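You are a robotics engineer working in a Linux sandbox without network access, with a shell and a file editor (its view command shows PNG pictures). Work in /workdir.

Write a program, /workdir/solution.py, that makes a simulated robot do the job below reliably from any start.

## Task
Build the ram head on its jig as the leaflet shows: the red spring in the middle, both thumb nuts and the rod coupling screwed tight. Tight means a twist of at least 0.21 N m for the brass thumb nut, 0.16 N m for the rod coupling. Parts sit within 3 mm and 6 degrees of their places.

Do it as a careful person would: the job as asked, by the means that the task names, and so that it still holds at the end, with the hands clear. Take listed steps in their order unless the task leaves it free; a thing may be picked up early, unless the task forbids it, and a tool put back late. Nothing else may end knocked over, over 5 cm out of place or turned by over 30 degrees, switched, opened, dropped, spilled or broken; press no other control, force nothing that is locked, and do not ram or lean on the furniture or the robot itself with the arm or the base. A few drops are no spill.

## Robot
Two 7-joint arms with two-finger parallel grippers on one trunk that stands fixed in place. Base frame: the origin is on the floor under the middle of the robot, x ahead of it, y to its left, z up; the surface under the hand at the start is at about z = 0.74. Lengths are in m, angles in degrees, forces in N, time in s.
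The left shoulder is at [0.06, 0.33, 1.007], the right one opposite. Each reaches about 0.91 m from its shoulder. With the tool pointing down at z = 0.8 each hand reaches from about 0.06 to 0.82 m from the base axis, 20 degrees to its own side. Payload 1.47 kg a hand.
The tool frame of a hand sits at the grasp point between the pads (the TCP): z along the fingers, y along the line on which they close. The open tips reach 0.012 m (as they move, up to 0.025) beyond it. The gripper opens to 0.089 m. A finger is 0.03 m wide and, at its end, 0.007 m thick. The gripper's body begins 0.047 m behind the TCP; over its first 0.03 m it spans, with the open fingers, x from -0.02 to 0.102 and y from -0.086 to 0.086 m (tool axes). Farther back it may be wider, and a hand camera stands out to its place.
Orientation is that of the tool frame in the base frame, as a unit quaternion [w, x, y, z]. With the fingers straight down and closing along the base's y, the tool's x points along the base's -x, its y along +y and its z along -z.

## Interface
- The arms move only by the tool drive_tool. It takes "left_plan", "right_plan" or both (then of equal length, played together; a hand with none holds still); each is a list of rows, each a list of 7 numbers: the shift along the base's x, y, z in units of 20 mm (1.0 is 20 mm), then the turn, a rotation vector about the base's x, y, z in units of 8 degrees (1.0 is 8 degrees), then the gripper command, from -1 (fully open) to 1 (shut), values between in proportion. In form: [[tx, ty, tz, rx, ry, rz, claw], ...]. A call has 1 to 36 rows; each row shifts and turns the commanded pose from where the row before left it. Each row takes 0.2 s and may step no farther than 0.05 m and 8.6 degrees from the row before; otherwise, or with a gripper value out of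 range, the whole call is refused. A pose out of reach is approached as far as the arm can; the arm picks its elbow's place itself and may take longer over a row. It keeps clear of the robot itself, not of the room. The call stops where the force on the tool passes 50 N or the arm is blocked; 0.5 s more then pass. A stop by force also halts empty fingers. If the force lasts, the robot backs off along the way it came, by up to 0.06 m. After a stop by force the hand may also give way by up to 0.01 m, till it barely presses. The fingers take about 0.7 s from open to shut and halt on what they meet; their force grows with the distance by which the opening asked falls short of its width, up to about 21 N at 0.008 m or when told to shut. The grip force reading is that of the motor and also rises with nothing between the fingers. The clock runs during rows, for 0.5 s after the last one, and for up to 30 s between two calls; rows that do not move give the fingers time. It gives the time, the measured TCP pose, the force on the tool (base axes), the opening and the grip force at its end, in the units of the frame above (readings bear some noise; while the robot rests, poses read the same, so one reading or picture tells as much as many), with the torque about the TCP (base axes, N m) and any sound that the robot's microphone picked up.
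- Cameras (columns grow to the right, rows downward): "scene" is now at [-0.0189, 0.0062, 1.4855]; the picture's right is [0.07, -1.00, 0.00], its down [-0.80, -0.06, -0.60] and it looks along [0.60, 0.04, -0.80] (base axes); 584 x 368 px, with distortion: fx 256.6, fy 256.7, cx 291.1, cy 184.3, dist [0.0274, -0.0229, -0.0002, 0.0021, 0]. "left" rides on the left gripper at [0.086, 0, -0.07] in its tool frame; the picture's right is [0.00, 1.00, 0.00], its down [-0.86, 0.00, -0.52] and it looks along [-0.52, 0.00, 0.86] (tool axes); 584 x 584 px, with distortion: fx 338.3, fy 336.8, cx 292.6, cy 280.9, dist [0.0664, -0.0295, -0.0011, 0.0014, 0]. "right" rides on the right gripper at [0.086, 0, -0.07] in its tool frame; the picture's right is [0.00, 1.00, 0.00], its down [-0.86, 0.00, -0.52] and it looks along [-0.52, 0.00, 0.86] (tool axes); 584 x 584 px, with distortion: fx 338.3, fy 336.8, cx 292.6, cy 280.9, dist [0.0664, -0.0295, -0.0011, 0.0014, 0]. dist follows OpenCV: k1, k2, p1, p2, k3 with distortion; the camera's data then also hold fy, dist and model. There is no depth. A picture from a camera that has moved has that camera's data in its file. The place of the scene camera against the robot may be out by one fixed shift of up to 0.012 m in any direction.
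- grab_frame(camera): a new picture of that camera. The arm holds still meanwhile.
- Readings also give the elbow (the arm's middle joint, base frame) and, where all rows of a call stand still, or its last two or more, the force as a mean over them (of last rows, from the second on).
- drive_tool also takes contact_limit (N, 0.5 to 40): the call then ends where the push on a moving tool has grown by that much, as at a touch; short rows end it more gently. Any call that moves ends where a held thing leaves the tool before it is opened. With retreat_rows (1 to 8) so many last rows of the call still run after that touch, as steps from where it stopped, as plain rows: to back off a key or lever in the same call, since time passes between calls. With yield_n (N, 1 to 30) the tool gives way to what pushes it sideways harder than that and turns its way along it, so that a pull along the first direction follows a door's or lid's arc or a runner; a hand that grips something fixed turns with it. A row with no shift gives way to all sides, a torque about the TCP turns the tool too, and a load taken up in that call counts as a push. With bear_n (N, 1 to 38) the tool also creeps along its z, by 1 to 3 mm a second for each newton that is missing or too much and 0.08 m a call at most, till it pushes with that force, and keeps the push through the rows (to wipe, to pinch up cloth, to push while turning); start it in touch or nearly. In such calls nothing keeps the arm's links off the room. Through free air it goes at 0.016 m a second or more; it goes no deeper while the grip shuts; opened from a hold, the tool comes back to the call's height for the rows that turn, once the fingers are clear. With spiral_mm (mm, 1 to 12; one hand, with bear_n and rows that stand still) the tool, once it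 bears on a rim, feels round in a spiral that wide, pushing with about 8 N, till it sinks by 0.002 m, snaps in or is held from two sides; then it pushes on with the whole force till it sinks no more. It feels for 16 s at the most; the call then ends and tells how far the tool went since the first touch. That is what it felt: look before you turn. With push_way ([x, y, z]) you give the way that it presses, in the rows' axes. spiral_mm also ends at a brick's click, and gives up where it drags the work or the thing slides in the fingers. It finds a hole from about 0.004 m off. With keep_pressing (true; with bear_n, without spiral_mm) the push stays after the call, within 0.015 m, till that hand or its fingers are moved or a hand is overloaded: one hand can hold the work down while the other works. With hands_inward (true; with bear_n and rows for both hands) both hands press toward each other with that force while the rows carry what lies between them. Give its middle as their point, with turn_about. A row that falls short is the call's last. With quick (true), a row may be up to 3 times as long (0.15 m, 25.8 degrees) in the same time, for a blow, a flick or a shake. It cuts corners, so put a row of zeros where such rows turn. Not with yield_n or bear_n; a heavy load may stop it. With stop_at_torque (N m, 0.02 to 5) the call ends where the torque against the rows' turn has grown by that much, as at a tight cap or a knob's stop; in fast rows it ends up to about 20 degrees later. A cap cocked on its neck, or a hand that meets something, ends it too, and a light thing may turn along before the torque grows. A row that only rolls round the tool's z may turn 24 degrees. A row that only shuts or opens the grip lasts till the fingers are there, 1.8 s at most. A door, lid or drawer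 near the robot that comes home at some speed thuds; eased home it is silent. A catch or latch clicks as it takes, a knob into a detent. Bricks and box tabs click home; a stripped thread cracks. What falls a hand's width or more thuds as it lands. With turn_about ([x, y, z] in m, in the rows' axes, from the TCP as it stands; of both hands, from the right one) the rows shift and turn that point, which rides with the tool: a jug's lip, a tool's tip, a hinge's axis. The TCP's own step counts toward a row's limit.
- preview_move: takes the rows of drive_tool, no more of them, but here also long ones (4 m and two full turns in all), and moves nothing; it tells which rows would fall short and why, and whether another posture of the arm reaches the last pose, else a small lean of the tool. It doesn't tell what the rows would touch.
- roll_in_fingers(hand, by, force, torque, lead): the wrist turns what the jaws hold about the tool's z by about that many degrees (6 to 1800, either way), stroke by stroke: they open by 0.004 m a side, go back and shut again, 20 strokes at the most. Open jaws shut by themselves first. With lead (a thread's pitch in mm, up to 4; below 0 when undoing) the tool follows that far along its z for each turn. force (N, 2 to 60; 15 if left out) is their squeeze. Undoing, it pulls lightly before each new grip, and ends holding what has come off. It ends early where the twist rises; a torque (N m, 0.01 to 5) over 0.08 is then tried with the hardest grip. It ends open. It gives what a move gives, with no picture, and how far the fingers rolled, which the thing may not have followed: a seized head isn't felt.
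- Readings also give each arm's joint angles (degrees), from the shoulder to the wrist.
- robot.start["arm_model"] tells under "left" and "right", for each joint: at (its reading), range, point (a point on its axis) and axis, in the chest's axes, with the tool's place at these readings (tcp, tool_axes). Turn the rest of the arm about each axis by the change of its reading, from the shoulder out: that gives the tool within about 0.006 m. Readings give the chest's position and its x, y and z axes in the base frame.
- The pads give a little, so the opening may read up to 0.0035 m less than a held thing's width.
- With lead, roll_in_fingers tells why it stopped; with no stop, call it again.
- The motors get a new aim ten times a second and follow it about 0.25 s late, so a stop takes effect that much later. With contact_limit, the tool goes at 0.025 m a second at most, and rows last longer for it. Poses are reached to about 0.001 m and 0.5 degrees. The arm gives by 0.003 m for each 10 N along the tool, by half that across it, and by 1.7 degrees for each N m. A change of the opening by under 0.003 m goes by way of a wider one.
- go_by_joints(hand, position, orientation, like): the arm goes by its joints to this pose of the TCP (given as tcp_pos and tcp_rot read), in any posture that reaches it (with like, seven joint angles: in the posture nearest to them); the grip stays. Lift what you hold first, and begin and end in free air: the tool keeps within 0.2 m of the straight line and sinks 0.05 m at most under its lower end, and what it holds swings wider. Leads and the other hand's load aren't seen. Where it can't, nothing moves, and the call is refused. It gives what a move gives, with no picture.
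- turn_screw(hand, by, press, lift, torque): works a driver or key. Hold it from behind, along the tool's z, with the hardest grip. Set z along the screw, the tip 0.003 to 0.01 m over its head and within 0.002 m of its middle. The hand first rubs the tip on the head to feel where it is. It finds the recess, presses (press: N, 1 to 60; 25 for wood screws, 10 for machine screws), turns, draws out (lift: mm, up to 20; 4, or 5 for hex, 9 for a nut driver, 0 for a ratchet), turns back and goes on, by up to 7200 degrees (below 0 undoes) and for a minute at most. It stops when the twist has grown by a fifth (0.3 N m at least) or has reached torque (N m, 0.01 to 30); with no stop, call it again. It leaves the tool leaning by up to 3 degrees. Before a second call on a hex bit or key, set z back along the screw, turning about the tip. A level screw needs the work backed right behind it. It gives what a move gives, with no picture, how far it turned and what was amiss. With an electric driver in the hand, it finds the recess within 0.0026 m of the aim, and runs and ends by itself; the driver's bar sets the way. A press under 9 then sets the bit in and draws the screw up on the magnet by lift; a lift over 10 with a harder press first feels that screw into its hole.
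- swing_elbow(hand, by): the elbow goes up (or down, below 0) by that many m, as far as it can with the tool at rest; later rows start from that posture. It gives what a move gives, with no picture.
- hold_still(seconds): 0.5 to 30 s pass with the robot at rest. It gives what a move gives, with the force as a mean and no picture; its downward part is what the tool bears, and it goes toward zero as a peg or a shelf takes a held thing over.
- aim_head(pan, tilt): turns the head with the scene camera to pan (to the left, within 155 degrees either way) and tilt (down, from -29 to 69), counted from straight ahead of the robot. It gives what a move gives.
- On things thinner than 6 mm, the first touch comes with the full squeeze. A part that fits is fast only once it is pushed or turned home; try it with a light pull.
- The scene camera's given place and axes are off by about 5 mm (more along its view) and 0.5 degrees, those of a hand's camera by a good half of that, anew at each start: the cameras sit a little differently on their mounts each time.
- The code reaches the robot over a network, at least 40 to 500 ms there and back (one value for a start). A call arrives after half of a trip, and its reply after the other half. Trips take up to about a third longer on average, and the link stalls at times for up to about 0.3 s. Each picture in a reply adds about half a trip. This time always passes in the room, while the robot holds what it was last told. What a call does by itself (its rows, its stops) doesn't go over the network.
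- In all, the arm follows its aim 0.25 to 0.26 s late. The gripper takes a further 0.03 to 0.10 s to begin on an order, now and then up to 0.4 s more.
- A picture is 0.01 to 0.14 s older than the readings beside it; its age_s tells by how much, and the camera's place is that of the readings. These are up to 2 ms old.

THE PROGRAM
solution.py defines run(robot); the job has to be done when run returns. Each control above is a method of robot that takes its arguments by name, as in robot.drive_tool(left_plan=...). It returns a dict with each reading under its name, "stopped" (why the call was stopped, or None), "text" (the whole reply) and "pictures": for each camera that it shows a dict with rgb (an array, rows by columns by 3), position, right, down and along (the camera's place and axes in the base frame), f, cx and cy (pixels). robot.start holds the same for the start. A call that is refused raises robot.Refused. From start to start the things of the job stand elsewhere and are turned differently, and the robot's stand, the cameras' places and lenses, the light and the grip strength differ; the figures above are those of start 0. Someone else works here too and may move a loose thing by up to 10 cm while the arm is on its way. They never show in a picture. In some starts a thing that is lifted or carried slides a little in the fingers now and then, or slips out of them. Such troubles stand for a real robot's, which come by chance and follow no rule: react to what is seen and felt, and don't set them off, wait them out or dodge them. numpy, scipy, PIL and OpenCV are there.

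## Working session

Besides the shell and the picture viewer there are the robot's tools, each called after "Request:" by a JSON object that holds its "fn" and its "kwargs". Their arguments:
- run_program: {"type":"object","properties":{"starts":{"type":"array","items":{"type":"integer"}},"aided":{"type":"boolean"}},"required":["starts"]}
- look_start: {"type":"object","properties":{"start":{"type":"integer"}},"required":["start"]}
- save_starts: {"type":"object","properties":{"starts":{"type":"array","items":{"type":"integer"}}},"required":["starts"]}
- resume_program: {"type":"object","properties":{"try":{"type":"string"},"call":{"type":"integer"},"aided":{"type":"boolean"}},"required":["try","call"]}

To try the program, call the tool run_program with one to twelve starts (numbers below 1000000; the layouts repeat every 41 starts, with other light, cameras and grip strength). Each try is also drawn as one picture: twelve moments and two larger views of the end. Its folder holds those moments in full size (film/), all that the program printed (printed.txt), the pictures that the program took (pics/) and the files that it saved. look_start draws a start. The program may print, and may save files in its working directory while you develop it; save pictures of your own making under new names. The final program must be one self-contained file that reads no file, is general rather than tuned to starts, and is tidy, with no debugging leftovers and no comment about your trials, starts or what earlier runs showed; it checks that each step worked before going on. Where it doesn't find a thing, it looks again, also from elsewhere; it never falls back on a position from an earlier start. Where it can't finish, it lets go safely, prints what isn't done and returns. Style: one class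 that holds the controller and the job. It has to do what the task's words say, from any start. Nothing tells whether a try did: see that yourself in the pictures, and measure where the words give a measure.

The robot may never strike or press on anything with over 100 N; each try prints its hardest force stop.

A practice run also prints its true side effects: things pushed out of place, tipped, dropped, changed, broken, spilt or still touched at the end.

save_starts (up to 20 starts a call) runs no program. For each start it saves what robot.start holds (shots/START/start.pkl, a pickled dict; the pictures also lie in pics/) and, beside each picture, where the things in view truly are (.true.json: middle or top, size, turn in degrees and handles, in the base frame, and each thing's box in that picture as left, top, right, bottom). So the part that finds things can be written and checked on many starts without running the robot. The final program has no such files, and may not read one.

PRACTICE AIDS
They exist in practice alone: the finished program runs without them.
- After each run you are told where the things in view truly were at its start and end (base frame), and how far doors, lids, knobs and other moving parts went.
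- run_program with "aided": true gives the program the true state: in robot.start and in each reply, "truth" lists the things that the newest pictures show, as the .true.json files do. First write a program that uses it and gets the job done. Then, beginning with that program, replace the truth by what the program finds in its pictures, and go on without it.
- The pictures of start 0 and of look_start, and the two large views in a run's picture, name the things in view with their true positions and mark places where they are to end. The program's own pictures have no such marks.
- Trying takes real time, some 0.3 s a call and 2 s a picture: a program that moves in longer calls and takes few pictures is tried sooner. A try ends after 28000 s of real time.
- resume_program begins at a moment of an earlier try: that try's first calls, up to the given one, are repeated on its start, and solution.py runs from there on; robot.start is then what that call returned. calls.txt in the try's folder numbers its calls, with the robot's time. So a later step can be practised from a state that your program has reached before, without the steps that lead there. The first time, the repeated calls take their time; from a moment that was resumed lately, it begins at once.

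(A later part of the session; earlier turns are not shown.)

```bash
cd /workdir; cat dev/p3_plan.py
```

```text
    # ------------------------------------------------------------------ the map of the bench

    def cells(self, points):
        """Indices into the millimetre maps for points in the base frame."""
        index = ((points[..., :2] - np.float32([AREA[0], AREA[2]])) / MM + 0.5).astype(np.int32)
        return tuple(np.clip(index[..., i], 0, size - 1) for i, size in enumerate(self.relief.shape))

    def stamp(self, heights, points):
        """Raise a height map to the top of a convex body that is given by points."""
        rows, columns = self.cells(points)
        patch = heights[rows.min():rows.max() + 1, columns.min():columns.max() + 1]
        hull = cv2.convexHull(np.c_[columns - columns.min(), rows - rows.min()])
        inside = cv2.fillConvexPoly(np.zeros(patch.shape, np.uint8), hull, 1) > 0
        patch[inside] = np.maximum(patch[inside], points[:, 2].max())

    def stamp_parts(self, heights, parts):
        for part in parts:
            for rims in np.split(carry(part.pose, part_points(part.kind)), len(SHAPES[part.kind].body)):
                self.stamp(heights, rims)
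        return heights

    def terrain(self, without=None):
        """The height of everything on the bench."""
        return self.stamp_parts(self.relief.copy(), [p for p in self.loose + self.fitted if p is not without])

    def map_bench(self, views):
        """Map the mat and the heights of what covers it: jig, rack, leaflet and crockery."""
        shown, seen = self.colour_votes(views, self.grid(4 * MM, self.bench), "mat")
        covered = cv2.resize(shown / (seen + 0.5), self.relief.shape[::-1]) < 0.2
        jig = np.zeros_like(self.relief)
        self.stamp(jig, carry(self.jig, [(a * FOOT_HALF, b * FOOT_HALF, FOOT_TOP) for a in (1, -1) for b in (1, -1)]))
        self.stamp_parts(jig, [Record(kind="guide", pose=self.jig)]
                         + [Record(kind="stud", pose=self.jig @ frame([*stud, 0.0])) for stud in STUDS])
        covered &= self.stamp_parts(jig.copy(), self.loose) == 0
        covered = cv2.morphologyEx(covered.view(np.uint8), cv2.MORPH_OPEN, np.ones((41, 41))) > 0
        points = self.grid(MM, 0.0)[..., :2]
        x, y = np.moveaxis(points - self.jig[:2, 3], -1, 0)
        behind = covered & (x > FOOT_HALF + 25 * MM)
        leaflet = behind & (abs(y) < LEAFLET_HALF)
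        slope = np.minimum(LEAFLET_SLOPE * (np.cumsum(leaflet, axis=0) + 10) * MM, LEAFLET_TOP)
        heights = np.select([leaflet, behind, covered], [slope, CROCKERY_TOP, RACK_TOP])
        self.relief = np.maximum(self.bench + heights, jig).astype(np.float32)
        beyond = ~ndimage.binary_fill_holes(~covered) & ~behind
        self.on_mat = (cv2.dilate(beyond.view(np.uint8), np.ones((61, 61)))
                       | cv2.dilate(behind.view(np.uint8), np.ones((25, 25)))) == 0
        self.on_mat &= np.min([norm(points - shoulder[:2], axis=2) for shoulder in SHOULDER.values()], 0) < REACH

    def headroom(self, tools, body, terrains):
        """For each terrain and tool pose: how far above it the lowest of some points stays."""
        tools = tools.astype(np.float32)
        points = body.astype(np.float32) @ np.swapaxes(tools[:, :3, :3], 1, 2) + tools[:, None, :3, 3]
        cells = self.cells(points)
        return [(points[..., 2] - terrain[cells]).min(1) for terrain in terrains]

    def free_spots(self, kind, terrain):
        """Roomy places on the mat, near the middle between the arms, to set a part down."""
        free = (terrain < self.bench + MM) & self.on_mat
        room = cv2.distanceTransform(free.view(np.uint8), cv2.DIST_L2, 5)[::10, ::10] * MM
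        room -= SHAPES[kind].radius
        points = self.grid(MM, 0.0)[::10, ::10, :2]
        merit = np.where(room > 30 * MM, np.minimum(room, 0.09), -np.inf)
        merit -= 0.25 * norm(points - HANDOVER, axis=2)
        spots = []
        while len(spots) < 5 and merit.max() > -np.inf:
            spots.append(points.reshape(-1, 2)[merit.argmax()])
            merit[norm(points - spots[-1], axis=2) < 0.08] = -np.inf
        return spots

    # ------------------------------------------------------------------ planning

    def surroundings(self, without=None):
        """The terrain, widened by the clearances that the gripper needs and that it likes."""
        terrain = self.terrain(without)
        return [cv2.dilate(terrain, disc(width)) for width in (2, 4, 7)]

    def rate(self, hand, tools, lift, opening, terrains):
        """The cost of working at each of some tool poses and `lift` above them; inf if it can't."""
        (low, able), (high, able_above) = (arm_reach(hand, raised(tools, h)) for h in (0.0, lift))
        spare = np.minimum(low, high)
        able &= able_above & (spare > 3 * MM)
        cost = np.where(able, 0.1 * np.maximum(18 - spare / MM, 0), np.inf)
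        if able.any():
            rooms = self.headroom(tools[able], gripper_points(round(opening / MM)), terrains)
            for room, penalty in zip(rooms, (np.inf, 1.3, 0.7)):
                cost[able] += np.where(room < 1.9 * MM, penalty, 0.0)
        for failed in self.failed:
            alike = (tools[:, :3, :3] * failed[:3, :3]).sum((1, 2)) > 2.8
            cost += 1.5 * (alike & (norm(tools[:, :3, 3] - failed[:3, 3], axis=1) < 20 * MM))
        return cost

    def rate_placing(self, hand, kind, target, hold, terrains):
        """Tool poses that put a held part at a target, turned any way, and their costs."""
        tools = target.pose @ spins(lean(target.pose)) @ inv(hold)
        cost = self.rate(hand, tools, target.lift, SHAPES[kind].width + target.play, terrains)
        if target.twist:
            cost += 0.01 * abs(wrist_turn(hand, tools)) if fit_to_screw(kind, hold) else np.inf
        return tools, cost

    def plan(self, kind, pose, target, terrains, bound=np.inf):
        """The cheapest way to take a part from a pose to a target, if it costs under a bound."""
        best = None
        hands = [hand for hand in SIDE
                 if max(apart(p[:3, 3], SHOULDER[hand]) for p in (pose, target.pose)) < REACH]
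        for base, hold in grips(kind, round(lean(pose))):
            if base >= bound:
                break
            for hand in hands:
                puts, put_costs = self.rate_placing(hand, kind, target, hold, terrains)
                if base + put_costs.min() >= bound:
                    continue
                picks = pose @ spins(lean(pose)) @ inv(hold)
                costs = self.rate(hand, picks, HOVER, SHAPES[kind].width + PICK_PLAY, terrains)
                here, there = (wrist_turn(hand, tools) for tools in (picks, puts))
                now = wrist_turn(hand, self.tool(hand)[None]) if hand == self.hand else 0.0
                costs += base + 0.5 * (hand != self.hand) + 0.003 * abs(here - now)
                costs = costs[:, None] + put_costs + 0.002 * abs(here[:, None] - there)
                if target.keyed:
                    costs[np.subtract.outer(*map(np.arange, costs.shape)) % (len(puts) // 2) > 0] = np.inf
                if costs.min() < bound:
                    i, j = np.unravel_index(costs.argmin(), costs.shape)
                    bound = costs.min()
                    best = Record(hand=hand, pick=picks[i], put=puts[j], hold=hold, target=target, cost=bound)
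        return best

    def stopover(self, kind, spot, slant=0.0, heading=0.0):
        """A target on the bench."""
        return Record(kind=kind, pose=resting(kind, *spot, self.bench, slant, heading), lift=HOVER,
                      play=PICK_PLAY, twist=None, keyed=False, on_jig=False)

    def detour(self, part, seat, terrains, bound):
        """The first move of a way to a seat by a stop on the bench.

        A stop lets the other hand or a better grip take over. A part that has fallen over is
        stood up there, or first laid down where there is room to stand it up.
        """
        kind, best = part.kind, None
        spots = self.free_spots(kind, terrains[0])
        for spot in spots:
            stop = self.stopover(kind, spot)
            onward = self.plan(kind, stop.pose, seat, terrains, min(bound - STOP_COST, 9.0))
            first = onward and self.plan(kind, part.pose, stop, terrains, bound - STOP_COST - onward.cost)
            if first:
                best, bound = first, first.cost + onward.cost + STOP_COST - 0.3
        if best or lean(part.pose) < 45:
            return best
        for spot, heading in itertools.product(spots, range(0, 360, 45)):
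            stop = self.stopover(kind, spot, lying_slant(kind), heading)
            first = self.plan(kind, part.pose, stop, terrains, 9.0)
            if first and self.plan(kind, stop.pose, self.stopover(kind, spot), terrains, 9.0):
                return first
        return None

    def choose(self, seat):
        """The loose part to take next for a seat, and the move to make with it."""
        parts = sorted((part for part in self.loose if part.kind == seat.kind),
                       key=lambda part: apart(part.pose[:3, 3], seat.pose[:3, 3]))
        if not parts:
            raise RuntimeError(f"no loose {seat.kind} was found")
        parts = [part for part in parts if lean(part.pose) < 45] or parts
        best, bound = None, np.inf
        for part in parts:
            if lean(part.pose) < 45:
                move = self.plan(part.kind, part.pose, seat, self.surroundings(part), min(bound, 12.0))
                if move:
                    best, bound = (part, move), move.cost
        if bound > STOP_COST + 1.5:
            for part in parts:
                move = self.detour(part, seat, self.surroundings(part), bound)
                if move:
                    return part, move
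        if not best:
            raise RuntimeError(f"no way was found to bring a {seat.kind} to its seat")
        return best
```

```bash
cd /workdir; cat dev/p4_job.py; cat dev/dbg.py; cat dev/build.sh
```

```text
    # ------------------------------------------------------------------ looking around

    def view_from(self, hand, eye, yaw, tilt):
        """A picture from a place, or from as near to it as the arm reaches."""
        rotation = attitude(yaw, tilt)
        goal = frame(eye - rotation @ self.camera_in_tool[hand][:3, 3], rotation)
        while arm_reach(hand, goal[None])[0][0] < 15 * MM:
            goal[:2, 3] += 10 * MM * unit(SHOULDER[hand][:2] - goal[:2, 3])
        self.engage(hand)
        self.travel(hand, goal, FULL_GAP)
        return self.look(hand)

    def view_jig(self, hand, wrist, tilt, short, level=GUIDE_TOP):
        """A close picture of the jig, aimed at a level above the bench."""
        middle = self.jig[:3, 3]
        yaw = bearing(hand, middle) + SIDE[hand] * (180 + wrist)
        sight = attitude(yaw, tilt) @ [-0.38, 0, 0.925]
        aim = middle + level * UP + short * unit((SHOULDER[hand] - middle) * [1, 1, 0])
        return self.view_from(hand, aim + 0.2 * sight / sight[2], yaw, tilt)

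    def hands(self):
        return sorted(SIDE, key=lambda hand: hand != self.hand)

    def scan(self):
        """Pictures of the whole bench, taken from a little elsewhere each time."""
        dx, dy = 0.04 * np.sin(np.array([2.4, 4.1]) * self.scans)
        self.scans += 1
        return [self.view_from(hand, np.array([x + dx, SIDE[hand] * y + dy, 1.08]), SIDE[hand] * 180, tilt)
                for hand in self.hands() for x, y, tilt in BENCH_VIEWS]

    def survey(self):
        """Find the jig, calibrate the cameras on it, lay out its seats and find the parts."""
        views = self.scan()
        self.learn_mat(views)
        self.jig, self.loose = self.find_jig(views), []
        if self.jig is None:
            raise RuntimeError("the jig was not found")
        views += [self.view_jig(hand, *view) for hand in self.hands() for view in JIG_VIEWS]
        self.calibrate(views)
        for kind in ("punch", "yellow spring"):
            self.accept(self.find_standing(kind, views), 0.4)
        self.calibrate(views, self.loose)
        self.seats = [
            Record(kind=kind, step=step, pose=self.jig @ frame([x, y, end * MM]), entry=(entry - end) * MM,
                   release=(release - end) * MM, lift=max((entry + 22) * MM, STUD_TOP + 15 * MM) - end * MM,
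                   play=SEAT_PLAY, twist=twist, keyed=kind == "back plate", on_jig=True,
                   filled=False, tight=False, move=None, tries=0)
            for step, (kind, places, end, entry, release, twist) in enumerate(STEPS) for x, y in places]
        self.find_parts(views)

    def seen_height(self, seat, view):
        """How far above its seat a view shows a part, or None if it shows none there."""
        form = SHAPES[seat.kind]
        floor = seat.pose[2, 3] + max(form.face[2] - 12 * MM, 0.0)
        travel = (seat.release if seat.twist else 0.0) / 2
        freedoms = self.level_freedoms(0.6 * MM, 0.6 * MM) + [(slide(UP), travel + 3 * MM, MM)]
        pose, score = self.fit(seat.kind, raised(seat.pose, travel), [view], freedoms, floor)
        height = pose[2, 3] - seat.pose[2, 3]
        there = (score > 0.3 and self.colour_share(seat.kind, pose, [view]) > 0.4
                 and apart(pose[:3, 3], seat.pose[:3, 3]) < 2 * MM and abs(height - travel) < travel + 2.8 * MM)
        return height if there else None

    def inspect(self, seats):
        """See which of some seats hold their parts, looking from other sides where in doubt."""
        level = max(seat.pose[2, 3] + SHAPES[seat.kind].height for seat in seats) - self.bench
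        for place in [None] + JIG_VIEWS[:3]:
            view = self.view_jig(self.hand, *place, level) if place else self.look(self.hand)
            heights = [self.seen_height(seat, view) for seat in seats]
            for seat, height in zip(seats, heights):
                if height is not None:
                    seat.filled, seat.height = True, height
            seats = [seat for seat, height in zip(seats, heights)
                     if height is None or seat.tight and height > 2.5 * MM]
            if not seats:
                return True
        for seat in seats:
            seat.filled, seat.tight = seat.filled and seat.tight and seat.height > 2.5 * MM, False
        return False

    def exposed(self):
        """The fitted parts that no later part covers."""
        return [seat for seat in self.fitted if not any(
            other.step > seat.step and apart(other.pose[:3, 3], seat.pose[:3, 3]) < SHAPES[other.kind].radius
            for other in self.fitted)]

    # ------------------------------------------------------------------ handling a part

    def pick(self, part, move):
        """Look closely at a part and take it; returns where it is to end, or None if it has moved."""
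        hand, form = move.hand, SHAPES[part.kind]
        self.engage(hand)
        self.travel(hand, raised(move.pick, HOVER), form.width + PICK_PLAY)
        view = self.look(hand)
        pose, score = self.fit_resting(part.kind, part.pose, [view], 12 * MM)
        if score < (0.1 if 45 < lean(pose) < 135 else 0.22) or self.colour_share(part.kind, pose, [view]) < 0.4:
            raise RuntimeError(f"the {part.kind} is not where it was seen")
        grasp, part.pose = pose @ inv(part.pose) @ move.pick, pose
        if apart(grasp[:3, 3], move.pick[:3, 3]) > 4 * MM:
            return None
        for height in (20 * MM, 0.0):
            if self.feel(hand, raised(grasp, height), 6):
                self.failed.append(grasp)
                raise RuntimeError(f"the fingers met something beside the {part.kind}")
        self.set_fingers(hand, 0.0)
        if not -3.5 * MM < self.gap(hand) - form.width < 2.5 * MM:
            self.failed.append(grasp)
            self.set_fingers(hand, form.width + PICK_PLAY)
            raise RuntimeError(f"the fingers did not shut on the {part.kind}")
        if part.kind != "back plate":
            pose = grasp @ move.hold
        # The pads centre the part between them and set it parallel to themselves.
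        hold = inv(self.tool(hand)) @ pose
        middle, axis = carry(hold, form.middle), hold[:3, 2]
        hold = nudge(hold, np.r_[-middle[1] * LEFT, -axis[1] * np.cross(axis, LEFT)], middle)
        self.load = Record(kind=part.kind, hand=hand, hold=hold)
        self.loose = [other for other in self.loose if other is not part]
        return move.put @ inv(grasp) @ pose

    def held_pose(self):
        return self.tool(self.load.hand) @ self.load.hold

    def check_hold(self):
        """Look at the part in the fingers; true if it has slid there, which is then noted."""
        hand, kind = self.load.hand, self.load.kind
        view = self.look(hand)
        x, y, z = self.tool(hand)[:3, :3].T
        freedoms = [(slide(x), 6 * MM, MM), (slide(z), 10 * MM, MM), (swivel(y), 0.32, 0.04)]
        pose, score = self.fit(kind, self.held_pose(), [view], freedoms)
        rims = part_points(kind)
        slid = score > 0.3 and norm(carry(pose, rims) - carry(self.held_pose(), rims), axis=1).max() > 2.5 * MM
        if slid:
            self.load.hold = inv(self.tool(hand)) @ pose
        return slid

    def lower(self, end, height, limit):
        """Bring the held part to a height over an end pose; true if a touch came first."""
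        held = self.held_pose()
        miss = Rotation.from_matrix(end[:3, :3] @ held[:3, :3].T).as_rotvec()[2]
        change = np.r_[end[:3, 3] + height * UP - held[:3, 3], miss * UP]
        return self.feel(self.load.hand, nudge(self.tool(self.load.hand), change, held[:3, 3]), limit)

    def insert(self, seat, end):
        """Feel the held part into its hole or onto its stud, deep enough to be let go."""
        hand = self.load.hand

        def height():
            return self.held_pose()[2, 3] - end[2, 3]

        if any(self.lower(end, seat.entry + above * MM, 5) for above in (22, 11)):
            return False
        across = self.tool(hand)[:3, 1]
        for x, y, angle in PROBES:
            if angle and not seat.keyed:
                continue
            aim = nudge(end, np.r_[MM * (x * np.cross(UP, across) + y * across), np.radians(angle) * UP], end[:3, 3])
            self.lower(aim, seat.entry + 3 * MM, 8)
            self.lower(aim, -MM, 4)
            for _ in range(2):
                if seat.release < height() < seat.entry - 5 * MM:
                    self.feel(hand, raised(self.tool(hand), -height() - MM), 8)
            if height() < seat.release:
                return True
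        self.lower(end, seat.entry + 3 * MM, 8)
        self.lower(end, -MM, 4)
        self.play(hand, np.zeros((3, 6)), bear_n=7, spiral_mm=4, push_way=[0, 0, -1])
        return height() < seat.release

    def touch_down(self, end):
        """Lower the held part until it rests on the bench."""
        if self.lower(end, 12 * MM, 5):
            return False
        self.lower(end, -4 * MM, 3)
        return self.held_pose()[2, 3] - end[2, 3] < 5 * MM

    def place(self, target, end):
        """Bring the held part to its end pose on a target and let go, or screw it on."""
        hand, kind = self.load.hand, self.load.kind
        opening = SHAPES[kind].width + target.play
        self.travel(hand, raised(end, target.lift) @ inv(self.load.hold))
        if self.check_hold():
            tool = end @ inv(self.load.hold)
            if (self.rate(hand, tool[None], target.lift, opening, self.surroundings())[0] == np.inf
                    or target.twist and not fit_to_screw(kind, self.load.hold)):
                raise RuntimeError(f"the {kind} has slid too far in the fingers")
            self.move(hand, self.stance(hand, raised(tool, target.lift)))
        if not (self.insert(target, end) if target.on_jig else self.touch_down(end)):
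            self.failed.append(end @ inv(self.load.hold))
            raise RuntimeError(f"the {kind} would not go down at its place")
        tool, self.load = end @ inv(self.load.hold), None
        if target.on_jig:
            target.filled, target.move = True, Record(hand=hand, put=tool)
        else:
            self.loose.append(Record(kind=kind, pose=end))
        if target.twist:
            self.screw(target)
        else:
            self.set_fingers(hand, opening)
        self.rise(hand, tool[2, 3] + target.lift)

    def put_away(self):
        """Set the held part down on a free spot, standing if the way it is held allows."""
        hand, kind, hold = self.load.hand, self.load.kind, self.load.hold
        terrains = self.surroundings()
        lying = [(lying_slant(kind), heading) for heading in range(0, 360, 45) if kind != "back plate"]
        for way, spot in itertools.product([(0, 0)] + lying, self.free_spots(kind, terrains[0])):
            stop = self.stopover(kind, spot, *way)
            tools, costs = self.rate_placing(hand, kind, stop, hold, terrains)
            if costs.min() < 1.5:
                return self.place(stop, tools[costs.argmin()] @ hold)
        raise RuntimeError(f"there is no place to set the {kind} down")

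    # ------------------------------------------------------------------ screwing

    def measure_twist(self, hand, enough):
        """Turn on in small steps with a full grip; returns the highest twist that lasted."""
        opening, axis, twists = self.opening[hand], self.tool(hand)[:3, 2], [0.0, 0.0]
        self.set_fingers(hand, 0.0)
        best = 0.0
        while len(twists) < 24 and best < enough:
            self.play(hand, [np.r_[0, 0, 0, 1.7 * axis]])
            twists.append(-np.dot(self.readings[f"{hand}_wrist_torque"], axis))
            best = max(best, np.mean(twists[-3:]))
        self.set_fingers(hand, opening)
        return best

    def screw(self, seat):
        """Run the part between the fingers down its thread, until its twist is measured as tight."""
        hand, twists = seat.move.hand, []
        for _ in range(9):
            stopped = self.command("roll_in_fingers", hand=hand, by=1800, force=60,
                                   lead=THREAD_PITCH_MM, torque=seat.twist + 0.04)
            self.opening[hand] = self.gap(hand)
            if stopped and "twist" not in stopped:
                raise RuntimeError(f"screwing the {seat.kind} was stopped: {stopped}")
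            height = self.tool(hand)[2, 3] - seat.move.put[2, 3]
            if stopped or height < 0.5 * MM:
                twists.append(self.measure_twist(hand, seat.twist + 0.035))
                if twists[-1] > seat.twist and height > 3.5 * MM:
                    twists = []
                    self.command("roll_in_fingers", hand=hand, by=-360, force=60, lead=-THREAD_PITCH_MM)
                elif max(twists) > seat.twist + (0.02 if len(twists) < 3 else 0.0):
                    seat.tight = True
                    return
        raise RuntimeError(f"the {seat.kind} did not come tight")

    def screw_on(self, seat):
        """Go back to a part that sits loosely on its thread, and screw it tight."""
        hand, above = seat.move.hand, raised(seat.move.put, seat.lift)
        self.engage(hand)
        self.travel(hand, above, SHAPES[seat.kind].width + PICK_PLAY)
        if self.feel(hand, raised(seat.move.put, max(seat.height, 0.0)), 6):
            raise RuntimeError(f"the fingers met something beside the {seat.kind}")
        self.screw(seat)
        self.rise(hand, above[2, 3])

    # ------------------------------------------------------------------ the job

    def undone(self):
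        return [seat for seat in self.seats if not seat.filled or seat.twist and not seat.tight]

    def advance(self):
        """Make one move toward filling the next seat, and check it."""
        seat = self.undone()[0]
        if seat.filled:
            self.screw_on(seat)
        else:
            part, move = self.choose(seat)
            end = self.pick(part, move)
            if end is None:
                return
            self.place(move.target, end)
        if seat.filled:
            step_done = all(other.step > seat.step for other in self.undone())
            if not self.inspect(self.exposed() if step_done else [seat]):
                raise RuntimeError("a part is not seen on its seat")

    def recover(self):
        """After a setback: set down what is held, and see afresh where everything is."""
        if self.load:
            self.put_away()
        if self.exposed():
            self.inspect(self.exposed())
        self.find_parts(self.scan())
        seat = self.undone()[0]
        if seat.move and not seat.filled and self.missing(seat.kind):
            self.inspect([seat])

    def withdraw(self):
        """Let go of anything that is still held, and take both hands clear."""
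        for action in (self.put_away, *[partial(self.park, hand) for hand in self.hands()]):
            try:
                if self.load or action != self.put_away:
                    action()
            except (RuntimeError, self.robot.Refused) as trouble:
                print(f"While withdrawing: {trouble}")
            if self.load:
                hand, self.load = self.load.hand, None
                self.set_fingers(hand, self.gap(hand) + PICK_PLAY)

    def build(self):
        """Fill the seats in the leaflet's order, recovering from setbacks as long as it helps."""
        unsure = False
        while self.undone() or not self.seats:
            if self.seats:
                self.undone()[0].tries += 1
            if self.undone()[0].tries > TRIES_A_SEAT if self.seats else self.scans >= 3:
                break
            try:
                if not self.seats:
                    self.survey()
                elif unsure:
                    self.recover()
                if self.undone():
                    self.advance()
                unsure = False
            except (RuntimeError, self.robot.Refused) as trouble:
                print(f"Setback: {trouble}")
                unsure = True
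        self.withdraw()
        left = [f"{seat.kind} ({'not tight' if seat.filled else 'not fitted'})" for seat in self.undone()]
        if not self.seats:
            print("Not done: the jig could not be located, so nothing was built.")
        else:
            print(f"Not done: {', '.join(left)}." if left else "The ram head is built.")


def run(robot):
    RamHeadBuilder(robot).build()


import pickle, time, traceback, builtins
np.set_printoptions(suppress=True, precision=4, linewidth=250)


class Dbg(RamHeadBuilder):
    def __init__(self, robot):
        super().__init__(robot)
        self.f = open('log.txt', 'w'); self.n = 0; self.truth = []; self.T0 = time.time(); self.cpu = time.process_time()

    def log(self, *a):
        builtins.print('%4d %6.1f' % (self.n, self.readings['t']), *a, file=self.f, flush=True)

    def command(self, control, **kw):
        self.n += 1
        try:
            return super().command(control, **kw)
        finally:
            r = self.readings
            h = kw.get('hand') or ('left' if 'left_plan' in kw else 'right' if 'right_plan' in kw else None)
            if h:
                o = {k: v for k, v in kw.items() if not k.endswith('plan') and k != 'hand'}
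                foot = '' if not self.load else 'foot %s' % np.round((self.held_pose()[:3, 3] - self.jig[:3, 3]) * 1000, 1)
                self.log('    .', control[:5], h, len(kw.get(h + '_plan', [])), o or '', self.stance(h)[:3], np.round(self.stance(h)[3:], 1), foot, 'gap', r[h + '_finger_gap'], 'F', r[h + '_force'],
                         'J', [round(a) for a in r[h + '_joint angles']], 'STOP ' + r['stopped'][:170] if r['stopped'] else '', r.get('fingers rolled', ''),
                         *[(k, v) for k, v in r.items() if 'sound' in k or 'heard' in k])

    def look(self, hand):
        self.command("hold_still", seconds=0.5)
        r = self.robot.grab_frame(camera=hand); self.n += 1
        self.truth = r.get('truth', [])
        if isinstance(self.truth, dict): self.truth = self.truth.get('things', [])
        v = self.make_view(hand, r["pictures"][hand], self.gap(hand)); v.n = self.n
        self.log('  look', hand, 'gap', self.gap(hand))
        return v

    def true(self, kind, pose):
        c = carry(pose, SHAPES[kind].height / 2 * UP)
        if not self.truth: return ''
        n = min(self.truth, key=lambda a: norm(np.array(a['centre']) - c))
        return 'TRUE %s err %s tilt %s' % (n['name'], np.round((c - n['centre']) * 1000, 1), n.get('tilt'))

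    def fit(self, kind, pose, views, freedoms, floor=0.0):
        self.last = super().fit(kind, pose, views, freedoms, floor) + (pose, views)
        return self.last[:2]

    def note(self, tag, kind, **more):
        pose, score, before, views = self.last
        with open('notes.pkl', 'ab') as f:
            pickle.dump(dict(tag=tag, kind=kind, pose=pose, score=score, before=before, n=views[0].n, hand=views[0].hand, gap=views[0].gap, truth=self.truth, **more), f)
        return pose, score, before, views

    def fit_resting(self, kind, pose, views, span):
        out = super().fit_resting(kind, pose, views, span)
        if span > 10 * MM:
            self.note('hover', kind)
            self.log('  HOVER', kind, 'score %.2f col %.2f' % (out[1], self.colour_share(kind, out[0], views)), 'shift', np.round((out[0] - pose)[:3, 3] * 1000, 1), self.true(kind, out[0]))
        return out

    def check_hold(self):
        kind, hand = self.load.kind, self.load.hand
        out = super().check_hold()
        pose, score, before, views = self.note('hold', kind)
        T = self.tool(hand); R = T[:3, :3]
        d = R.T @ (carry(pose, SHAPES[kind].middle) - carry(before, SHAPES[kind].middle)) * 1000
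        a = R.T @ Rotation.from_matrix(pose[:3, :3] @ before[:3, :3].T).as_rotvec(degrees=True)
        self.log('  HOLD', kind, 'score %.2f' % score, 'd', d.round(1), 'a', a.round(1), 'SLID' if out else '', 'prior', self.true(kind, before))
        return out

    def seen_height(self, seat, view):
        out = super().seen_height(seat, view)
        pose, score, before, views = self.note('seat', seat.kind, seat=seat.pose)
        self.log('  SEEN', seat.kind, 'score %.2f col %.2f' % (score, self.colour_share(seat.kind, pose, [view])), 'd', np.round((pose - seat.pose)[:3, 3] * 1000, 1), 'NONE' if out is None else '', self.true(seat.kind, seat.pose))
        return out

    def find_parts(self, views):
        T = time.time()
        super().find_parts(views)
        self.log('PARTS %.0fs jig' % (time.time() - T), self.jig[:3, 3], 'yaw %.2f' % np.degrees(self.jig[1, 0]), 'missing', {k: self.missing(k) for k in PARTS if self.missing(k)}, 'views', [v.n for v in views])
        for p in self.loose: self.log('   part', p.kind, p.pose[:3, 3], 'lean %.0f score %.2f' % (lean(p.pose), p.score))
        self.dump()

    def dump(self):
        st = {k: getattr(self, k) for k in ('camera_in_tool', 'mount_error', 'opening', 'mat', 'jig', 'bench', 'loose', 'seats', 'failed', 'load', 'hand', 'scans')}
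        st['readings'] = {k: v for k, v in self.readings.items() if k != 'pictures'}
        with open('states.pkl', 'ab') as f: pickle.dump((self.n, st), f)
        if getattr(self, 'saved', None) is not self.relief:
            self.saved = self.relief; np.savez_compressed('map_%04d.npz' % self.n, relief=self.relief, on_mat=self.on_mat)

    def choose(self, seat):
        self.dump(); T = time.time()
        part, m = super().choose(seat)
        mid = carry(m.hold, SHAPES[part.kind].middle) * 1000
        a, b = self.stance(m.hand, m.pick), self.stance(m.hand, m.put)
        self.log('MOVE %s #%d %s %s cost %.1f from %s yaw %.0f tilt %.0f to %s yaw %.0f tilt %.0f across %.0f depth %.1f (%.0fs, real %.0f)' % (part.kind, [s is seat for s in self.seats].index(True), m.hand, 'SEAT' if m.target.on_jig else 'stop', m.cost, a[:3].round(3), a[3], a[4], b[:3].round(3), b[3], b[4], mid[0], tip_depth(SHAPES[part.kind].width) * 1000 - mid[2], time.time() - T, time.time() - self.T0))
        return part, m

    def insert(self, seat, end):
        n = self.n; out = super().insert(seat, end)
        self.log('  INSERT', seat.kind, out, 'calls', self.n - n, 'rest', np.round((self.held_pose() - end)[:3, 3] * 1000, 1))
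        return out

    def measure_twist(self, hand, enough):
        out = super().measure_twist(hand, enough); self.log('  TWIST %.3f' % out); return out


def run(robot):
    global print
    b = Dbg(robot)
    def print(*a):
        b.log('PRINT', *a); builtins.print('%d' % b.n, *a)
    try:
        b.build()
    except Exception:
        print(traceback.format_exc())
    b.log('END real %.0f' % (time.time() - b.T0))
#!/bin/bash
cd /workdir/dev
cat p0_head.py p1_motion.py p2_vision.py p3_plan.py p4_job.py > /workdir/dev/clean.py
if [ "$1" = dbg ]; then cat clean.py dbg.py > ../solution.py; else cp clean.py ../solution.py; fi
python3 -m py_compile ../solution.py && wc -l ../solution.py; rm -rf ../__pycache__
```

```bash
cd /workdir/runs/010_start0; ls | head -30; grep -v '     \. ' log.txt | grep -v ' look ' | cut -c1-220 | head -150
```

```text
calls.txt
film
film.png
log.txt
map_0063.npz
map_0128.npz
map_0197.npz
map_0245.npz
map_0314.npz
map_0383.npz
map_0441.npz
map_0508.npz
map_0566.npz
notes.pkl
pics
printed.txt
solution.py
states.pkl
  63  132.7 PARTS 86s jig [ 0.6095 -0.0299  0.7407] yaw -0.16 missing {} views [4, 7, 10, 13, 16, 19, 23, 26, 29, 32, 35, 38, 41, 44, 47, 50, 54, 57, 60, 63]
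  63  132.7    part back plate [0.7324 0.213  0.7407] lean 0 score 0.59
  63  132.7    part yellow spring [ 0.561  -0.2726  0.7407] lean 0 score 0.82
  63  132.7    part red spring [ 0.4793 -0.2469  0.7407] lean 0 score 0.81
  63  132.7    part yellow spring [ 0.6192 -0.1678  0.7407] lean 0 score 0.81
  63  132.7    part yellow spring [ 0.4914 -0.3224  0.7407] lean 0 score 0.79
  63  132.7    part yellow spring [ 0.4183 -0.3388  0.7407] lean 0 score 0.79
  63  132.7    part yellow spring [ 0.5002 -0.1526  0.7407] lean 0 score 0.76
  63  132.7    part yellow spring [ 0.488  -0.0971  0.7407] lean 0 score 0.74
  63  132.7    part thumb nut [ 0.6451 -0.269   0.7407] lean 0 score 0.71
  63  132.7    part sleeve [ 0.6215 -0.3475  0.7407] lean 0 score 0.65
  63  132.7    part sleeve [ 0.5519 -0.4399  0.7407] lean 0 score 0.64
  63  132.7    part thumb nut [ 0.7513 -0.2055  0.7407] lean 0 score 0.62
  63  132.7    part punch [0.3779 0.168  0.7407] lean 0 score 0.56
  63  132.7    part punch [0.35   0.0781 0.7407] lean 0 score 0.56
  63  132.7    part punch [0.4498 0.39   0.7407] lean 0 score 0.54
  63  132.7    part punch [ 0.5729 -0.1517  0.7407] lean 0 score 0.50
  63  132.7    part punch [0.6501 0.4236 0.7407] lean 0 score 0.49
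  63  132.7    part coupling [ 0.7404 -0.3842  0.7407] lean 0 score 0.48
  63  132.7    part punch [ 0.488  -0.0034  0.7407] lean 0 score 0.47
  63  132.7    part punch [0.7608 0.34   0.7407] lean 0 score 0.46
  63  132.7 MOVE punch #0 right SEAT cost 0.0 from [0.35  0.078 0.806] yaw 0 tilt 0 to [ 0.609 -0.03   0.819] yaw -30 tilt 0 across 0 depth 3.5 (1s, real 306)
  66  167.0   HOVER punch score 0.53 col 1.00 shift [ 0.1 -0.1  0. ] TRUE ram punch err [ 0.1 -0.   0.4] tilt 0
  73  179.8   HOLD punch score 0.50 d [-1.5  0.   2.1] a [-0.  -1.5  0. ] SLID prior TRUE ram punch err [-0.2  0.1  0. ] tilt 0
  78  189.7   INSERT punch True calls 4 rest [ 0.9 -0.7 -0.4]
  82  194.4   SEEN punch score 0.71 col 1.00 d [ 1.3 -0.6 -4.6] NONE TRUE ram punch err [-0.5  0.1  0.4] tilt 0
  85  202.6   SEEN punch score 0.67 col 1.00 d [-0.2  2.1 -4.3] NONE TRUE ram punch err [-0.5  0.1  0.4] tilt 0
  88  208.2   SEEN punch score 0.79 col 1.00 d [ 0.9  1.  -7.2] NONE TRUE ram punch err [-0.5  0.1  0.4] tilt 0
  91  213.5   SEEN punch score 0.73 col 1.00 d [ 1.4 -0.9 -4.7] NONE TRUE ram punch err [-0.5  0.1  0.4] tilt 0
  91  213.5 PRINT Setback: a part is not seen on its seat
 128  273.6 PARTS 84s jig [ 0.6095 -0.0299  0.7407] yaw -0.16 missing {'punch': 1} views [94, 97, 100, 103, 106, 109, 113, 116, 119, 122, 125, 128]
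 128  273.6    part back plate [0.7323 0.2132 0.7407] lean 0 score 0.65
 128  273.6    part yellow spring [ 0.5004 -0.1528  0.7407] lean 0 score 0.83
 128  273.6    part red spring [ 0.4795 -0.247   0.7407] lean 0 score 0.83
 128  273.6    part yellow spring [ 0.4882 -0.0972  0.7407] lean 0 score 0.82
 128  273.6    part yellow spring [ 0.4185 -0.3389  0.7407] lean 0 score 0.82
 128  273.6    part yellow spring [ 0.4916 -0.3225  0.7407] lean 0 score 0.81
 128  273.6    part yellow spring [ 0.5613 -0.2726  0.7407] lean 0 score 0.80
 128  273.6    part yellow spring [ 0.6191 -0.1676  0.7407] lean 0 score 0.80
 128  273.6    part thumb nut [ 0.7513 -0.2052  0.7407] lean 0 score 0.74
 128  273.6    part thumb nut [ 0.6452 -0.2691  0.7407] lean 0 score 0.73
 128  273.6    part sleeve [ 0.5525 -0.4399  0.7407] lean 0 score 0.71
 128  273.6    part sleeve [ 0.6217 -0.3474  0.7407] lean 0 score 0.64
 128  273.6    part punch [ 0.5726 -0.1515  0.7407] lean 0 score 0.62
 128  273.6    part punch [ 0.4878 -0.0035  0.7407] lean 0 score 0.61
 128  273.6    part punch [0.7607 0.3405 0.7407] lean 0 score 0.57
 128  273.6    part punch [0.3776 0.168  0.7407] lean 0 score 0.55
 128  273.6    part punch [0.4499 0.39   0.7407] lean 0 score 0.54
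 128  273.6    part coupling [ 0.7404 -0.384   0.7407] lean 0 score 0.48
 128  273.6    part punch [0.6502 0.4237 0.7407] lean 0 score 0.47
 130  305.5   SEEN punch score 0.00 col 0.00 d [0. 0. 0.] NONE TRUE ram punch err [-0.5  0.1  0.4] tilt 0
 133  312.0   SEEN punch score 0.57 col 1.00 d [ 0.3 -3.4 -6.4] NONE TRUE ram punch err [-0.5  0.1  0.4] tilt 0
 136  318.1   SEEN punch score 0.83 col 1.00 d [ 1.8 -1.4 -8.5] NONE TRUE ram punch err [-0.5  0.1  0.4] tilt 0
 139  323.5   SEEN punch score 0.70 col 1.00 d [ 2.5  0.6 -5.8] NONE TRUE ram punch err [-0.5  0.1  0.4] tilt 0
 139  323.5 MOVE punch #0 left SEAT cost 0.0 from [0.65  0.424 0.806] yaw 110 tilt 0 to [ 0.609 -0.03   0.819] yaw 70 tilt 0 across 0 depth 3.5 (1s, real 532)
 142  329.2   HOVER punch score 0.46 col 1.00 shift [-0.4  0.5  0. ] TRUE ram punch err [-0.1  0.2  0.4] tilt 0
 149  342.6   HOLD punch score 0.40 d [-2.3 -0.   3.5] a [ 0.  -1.3 -0. ] SLID prior TRUE ram punch err [ 0.8 -0.1  0.2] tilt 1
 152  348.9   INSERT punch False calls 2 rest [-0.1 -0.2 56.7]
 152  348.9 PRINT Setback: the punch would not go down at its place
 156  354.0   HOLD punch score 0.48 d [-0.8  0.  -0. ] a [ 0.  -0.2 -0. ]  prior TRUE ram punch err [ 2.9  0.3 -3.2] tilt 2
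 197  421.5 PARTS 31s jig [ 0.6095 -0.0299  0.7407] yaw -0.16 missing {} views [163, 166, 169, 172, 175, 178, 182, 185, 188, 191, 194, 197]
 197  421.5    part back plate [0.7325 0.213  0.7407] lean 0 score 0.73
 197  421.5    part red spring [ 0.4794 -0.2469  0.7407] lean 0 score 0.84
 197  421.5    part yellow spring [ 0.4186 -0.339   0.7407] lean 0 score 0.83
 197  421.5    part yellow spring [ 0.6193 -0.1675  0.7407] lean 0 score 0.81
 197  421.5    part yellow spring [ 0.4882 -0.0972  0.7407] lean 0 score 0.81
 197  421.5    part yellow spring [ 0.4916 -0.3224  0.7407] lean 0 score 0.80
 197  421.5    part yellow spring [ 0.5612 -0.2727  0.7407] lean 0 score 0.80
 197  421.5    part yellow spring [ 0.5004 -0.1528  0.7407] lean 0 score 0.80
 197  421.5    part thumb nut [ 0.645  -0.269   0.7407] lean 0 score 0.77
 197  421.5    part thumb nut [ 0.7513 -0.2056  0.7407] lean 0 score 0.72
 197  421.5    part sleeve [ 0.6216 -0.3475  0.7407] lean 0 score 0.64
 197  421.5    part sleeve [ 0.5525 -0.4399  0.7407] lean 0 score 0.63
 197  421.5    part punch [ 0.4881 -0.0036  0.7407] lean 0 score 0.59
 197  421.5    part punch [0.4498 0.3898 0.7407] lean 0 score 0.57
 197  421.5    part punch [ 0.5728 -0.1517  0.7407] lean 0 score 0.56
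 197  421.5    part punch [0.3779 0.1678 0.7407] lean 0 score 0.55
 197  421.5    part punch [0.3757 0.0299 0.7407] lean 0 score 0.55
 197  421.5    part coupling [ 0.7407 -0.3842  0.7407] lean 0 score 0.54
 197  421.5    part punch [0.7607 0.3401 0.7407] lean 0 score 0.46
 197  421.5    part punch [ 0.872  -0.6547  0.7487] lean 86 score 0.16
 197  421.5 MOVE punch #0 right SEAT cost 0.0 from [ 0.573 -0.152  0.806] yaw -150 tilt 0 to [ 0.609 -0.03   0.819] yaw -140 tilt 0 across 0 depth 3.5 (0s, real 646)
 200  456.6   HOVER punch score 0.54 col 1.00 shift [-0.6  0.   0. ] TRUE ram punch err [-0.8  0.3  0.4] tilt 0
 207  468.8   HOLD punch score 0.30 d [ 1.9  0.  -2.2] a [-0.  -2.6 -0. ] SLID prior TRUE ram punch err [-1.6 -1.   0.6] tilt 1
 207  468.8 PRINT Setback: the punch has slid too far in the fingers
 208  475.1 PRINT Setback: the part slipped out of the fingers
 245  533.8 PARTS 99s jig [ 0.6095 -0.0299  0.7407] yaw -0.16 missing {'punch': 1} views [211, 214, 217, 220, 223, 226, 230, 233, 236, 239, 242, 245]
 245  533.8    part back plate [0.7322 0.2132 0.7407] lean 0 score 0.64
 245  533.8    part red spring [ 0.4796 -0.2469  0.7407] lean 0 score 0.84
 245  533.8    part yellow spring [ 0.4185 -0.3389  0.7407] lean 0 score 0.83
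 245  533.8    part yellow spring [ 0.4916 -0.3225  0.7407] lean 0 score 0.83
 245  533.8    part yellow spring [ 0.5004 -0.1528  0.7407] lean 0 score 0.83
 245  533.8    part yellow spring [ 0.4883 -0.0972  0.7407] lean 0 score 0.82
 245  533.8    part yellow spring [ 0.5613 -0.2726  0.7407] lean 0 score 0.82
 245  533.8    part yellow spring [ 0.6194 -0.1675  0.7407] lean 0 score 0.81
 245  533.8    part thumb nut [ 0.7514 -0.2053  0.7407] lean 0 score 0.76
 245  533.8    part thumb nut [ 0.6453 -0.269   0.7407] lean 0 score 0.71
 245  533.8    part sleeve [ 0.5524 -0.4398  0.7407] lean 0 score 0.68
 245  533.8    part sleeve [ 0.6217 -0.3473  0.7407] lean 0 score 0.64
 245  533.8    part punch [0.3782 0.1681 0.7407] lean 0 score 0.58
 245  533.8    part punch [ 0.4882 -0.0035  0.7407] lean 0 score 0.57
 245  533.8    part punch [0.7604 0.3403 0.7407] lean 0 score 0.57
 245  533.8    part punch [0.3754 0.0304 0.7407] lean 0 score 0.56
 245  533.8    part punch [0.4498 0.3902 0.7407] lean 0 score 0.55
 245  533.8    part coupling [ 0.7404 -0.3839  0.7407] lean 0 score 0.50
 245  533.8    part punch [ 0.4304 -0.0935  0.7487] lean 86 score 0.31
 247  565.7   SEEN punch score 0.00 col 0.00 d [0. 0. 0.] NONE TRUE ram punch err [-0.5  0.1  0.4] tilt 0
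 250  571.6   SEEN punch score 0.56 col 1.00 d [ 0.3 -3.  -5.4] NONE TRUE ram punch err [-0.5  0.1  0.4] tilt 0
 253  577.0   SEEN punch score 0.79 col 1.00 d [ 1.7 -1.4 -8.7] NONE TRUE ram punch err [-0.5  0.1  0.4] tilt 0
 256  582.5   SEEN punch score 0.70 col 1.00 d [ 2.5  0.6 -5.5] NONE TRUE ram punch err [-0.5  0.1  0.4] tilt 0
 256  582.5 MOVE punch #0 left SEAT cost 0.1 from [ 0.488 -0.003  0.806] yaw 60 tilt 0 to [ 0.609 -0.03   0.819] yaw 40 tilt 0 across 0 depth 3.5 (1s, real 873)
 259  586.8   HOVER punch score 0.50 col 1.00 shift [ 0.3 -0.7  0. ] TRUE ram punch err [ 0.5 -0.2  0.4] tilt 0
 266  598.3   HOLD punch score 0.47 d [-3.1  0.   3.5] a [-0.  -1.5 -0. ] SLID prior TRUE ram punch err [ 0.1 -0.1  0.8] tilt 1
 269  604.6   INSERT punch False calls 2 rest [ 0.4 -0.4 56.4]
 269  604.6 PRINT Setback: the punch would not go down at its place
 273  609.5   HOLD punch score 0.52 d [ 0.7 -0.   0. ] a [-0.  -0.1 -0. ]  prior TRUE ram punch err [ 3.3  0.7 -2.2] tilt 2
 314  676.0 PARTS 88s jig [ 0.6095 -0.0299  0.7407] yaw -0.16 missing {'punch': 1} views [280, 283, 286, 289, 292, 295, 299, 302, 305, 308, 311, 314]
 314  676.0    part back plate [0.7324 0.2131 0.7407] lean 0 score 0.66
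 314  676.0    part red spring [ 0.4794 -0.247   0.7407] lean 0 score 0.84
 314  676.0    part yellow spring [ 0.4881 -0.0971  0.7407] lean 0 score 0.83
 314  676.0    part yellow spring [ 0.4184 -0.3389  0.7407] lean 0 score 0.82
 314  676.0    part yellow spring [ 0.5003 -0.1526  0.7407] lean 0 score 0.82
 314  676.0    part yellow spring [ 0.4914 -0.3224  0.7407] lean 0 score 0.82
 314  676.0    part yellow spring [ 0.5612 -0.2726  0.7407] lean 0 score 0.81
 314  676.0    part yellow spring [ 0.6193 -0.1675  0.7407] lean 0 score 0.79
 314  676.0    part thumb nut [ 0.7513 -0.2055  0.7407] lean 0 score 0.74
 314  676.0    part sleeve [ 0.6215 -0.3475  0.7407] lean 0 score 0.69
 314  676.0    part thumb nut [ 0.6453 -0.269   0.7407] lean 0 score 0.69
 314  676.0    part sleeve [ 0.5525 -0.4398  0.7407] lean 0 score 0.68
 314  676.0    part punch [0.3752 0.0302 0.7407] lean 0 score 0.56
 314  676.0    part punch [0.3782 0.1681 0.7407] lean 0 score 0.56
 314  676.0    part punch [ 0.4456 -0.0105  0.7407] lean 0 score 0.56
 314  676.0    part punch [0.4499 0.39   0.7407] lean 0 score 0.55
 314  676.0    part punch [0.7606 0.3403 0.7407] lean 0 score 0.53
 314  676.0    part coupling [ 0.7405 -0.3841  0.7407] lean 0 score 0.50
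 314  676.0    part punch [ 0.4298 -0.0935  0.7487] lean 86 score 0.31
 316  707.9   SEEN punch score 0.00 col 0.00 d [0. 0. 0.] NONE TRUE ram punch err [-0.5  0.1  0.4] tilt 0
 319  714.3   SEEN punch score 0.68 col 1.00 d [-0.4  2.1 -4.7] NONE TRUE ram punch err [-0.5  0.1  0.4] tilt 0
 322  719.6   SEEN punch score 0.79 col 1.00 d [ 0.8  0.8 -7.1] NONE TRUE ram punch err [-0.5  0.1  0.4] tilt 0
 325  725.1   SEEN punch score 0.74 col 1.00 d [ 1.5 -1.  -5. ] NONE TRUE ram punch err [-0.5  0.1  0.4] tilt 0
 325  725.1 MOVE punch #0 right SEAT cost 0.0 from [ 0.446 -0.011  0.806] yaw -60 tilt 0 to [ 0.609 -0.03   0.819] yaw -70 tilt 0 across 0 depth 3.5 (1s, real 1084)
 328  729.5   HOVER punch score 0.52 col 1.00 shift [ 0.2 -0.4  0. ] TRUE ram punch err [-0.2  0.1  0.4] tilt 0
 335  741.9   HOLD punch score 0.42 d [-0.8  0.   1.9] a [-0.   0.1 -0. ]  prior TRUE ram punch err [-0.6 -0.4  0.4] tilt 1
 337  746.8   INSERT punch False calls 2 rest [ 1.2  1.  60. ]
 337  746.8 PRINT Setback: the punch would not go down at its place
 341  755.6   HOLD punch score 0.37 d [-6.5 -0.   6.5] a [ 0.  -4.4  0. ] SLID prior TRUE ram punch err [0.  0.9 0.2] tilt 1
 383  821.2 PARTS 33s jig [ 0.6095 -0.0299  0.7407] yaw -0.16 missing {} views [349, 352, 355, 358, 361, 364, 368, 371, 374, 377, 380, 383]
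 383  821.2    part back plate [0.7324 0.2131 0.7407] lean 0 score 0.73
 383  821.2    part red spring [ 0.4795 -0.2471  0.7407] lean 0 score 0.83
 383  821.2    part yellow spring [ 0.4186 -0.3391  0.7407] lean 0 score 0.82
```

```bash
cd /workdir/dev; cat t2.py util.py; ls ../runs/010_start0/pics | head -40; cat ../runs/010_start0/pics/082_right.json | head -50
```

```text
from tv import *
montage([cv2.imread('/tmp/map%d.png'%s)[:,:,::-1] for s in (2,7,8,14,15,18)],2,'/tmp/maps.png',1.0,labels=[2,7,8,14,15,18])
def state(s):
    t=mk(s); t.__dict__.update(pickle.load(open('/tmp/state%d.pkl'%s,'rb'))); return t
def overlay(t,v,kind,pose,half=45,k=3,draw=True):
    c=t.project(v,carry(pose,[SHAPES[kind].height/2*UP]))[0]
    M=np.float32([[k,0,-k*(c[0]-half)],[0,k,-k*(c[1]-half)]])
    im=cv2.warpAffine(v.rgb,M,(2*half*k,2*half*k),flags=cv2.INTER_CUBIC)
    if draw:
        for p in t.project(v,carry(pose,t.outline(kind,pose,v).points)): cv2.circle(im,tuple(np.rint(M@[*p,1]).astype(int)),1,(255,0,255),-1)
    return im
if __name__=='__main__':
  ims=[];L=[]
  for s in (2,14,15,18):
    t=state(s); V=views(t,s)
    p=[p for p in t.loose if lean(p.pose)>45]
    if p: pose=p[0].pose
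    else: pose=t.settle('punch',resting('punch',0.654,0.177,t.bench,85.6,-86),t.nearest_views(V,np.array([0.654,0.177,0.75]),3)).pose
    print(s,carry(pose,0.03*UP),pose[:3,2],[x for x in truth(s) if x['tilt']>30])
    for v in t.nearest_views(V,pose[:3,3],6):
        ims.append(overlay(t,v,'punch',pose)); L.append('%.2f %.2f'%(t.agreement(v,t.outline('punch',pose,v),pose[None])[0],t.colour_share('punch',pose,[v])))
    while len(ims)%6: ims.append(ims[-1]*0); L.append('')
  montage(ims,6,'/tmp/ly.png',1.0,L)
import numpy as np, cv2, pickle, glob, os
from scipy.spatial.transform import Rotation as Rot
def load(run):
    out=[]
    for f in sorted(glob.glob('/workdir/runs/%s*/pic_*.pkl'%run)):
        d=pickle.load(open(f,'rb')); d['name']=os.path.basename(f)[4:-4]; out.append(d)
    return out
def montage(ims, cols, path, scale=1.0, labels=None):
    ims=[cv2.resize(np.ascontiguousarray(i),None,fx=scale,fy=scale,interpolation=cv2.INTER_AREA if scale<1 else cv2.INTER_CUBIC) for i in ims]
    h=max(i.shape[0] for i in ims); w=max(i.shape[1] for i in ims)
    rows=(len(ims)+cols-1)//cols
    M=np.zeros((rows*h,cols*w,3),np.uint8)
    for k,i in enumerate(ims):
        if i.ndim==2: i=cv2.cvtColor(i,cv2.COLOR_GRAY2RGB)
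        i=i.copy()
        cv2.putText(i,str(labels[k] if labels is not None else k),(3,16),0,0.55,(255,255,0),2)
        M[k//cols*h:k//cols*h+i.shape[0],k%cols*w:k%cols*w+i.shape[1]]=i
    cv2.imwrite(path,M[:,:,::-1])
000_left.json
000_left.png
000_right.json
000_right.png
000_scene.json
000_scene.png
005_right.json
005_right.png
009_right.json
009_right.png
013_right.json
013_right.png
016_right.json
016_right.png
021_right.json
021_right.png
024_right.json
024_right.png
029_left.json
029_left.png
033_left.json
033_left.png
037_left.json
037_left.png
041_left.json
041_left.png
045_left.json
045_left.png
049_left.json
049_left.png
053_left.json
053_left.png
057_left.json
057_left.png
061_left.json
061_left.png
065_left.json
065_left.png
071_right.json
071_right.png
{"position": [0.4794, -0.0261, 0.9916], "right": [0.3618, 0.9323, -0.0021], "down": [0.7969, -0.3081, 0.5196], "along": [0.4838, -0.1897, -0.8544], "f": 338.3, "cx": 292.6, "cy": 280.9, "fy": 336.8, "dist": [0.0664, -0.0295, -0.0011, 0.0014, 0], "model": "radial", "age_s": 0.045}
```

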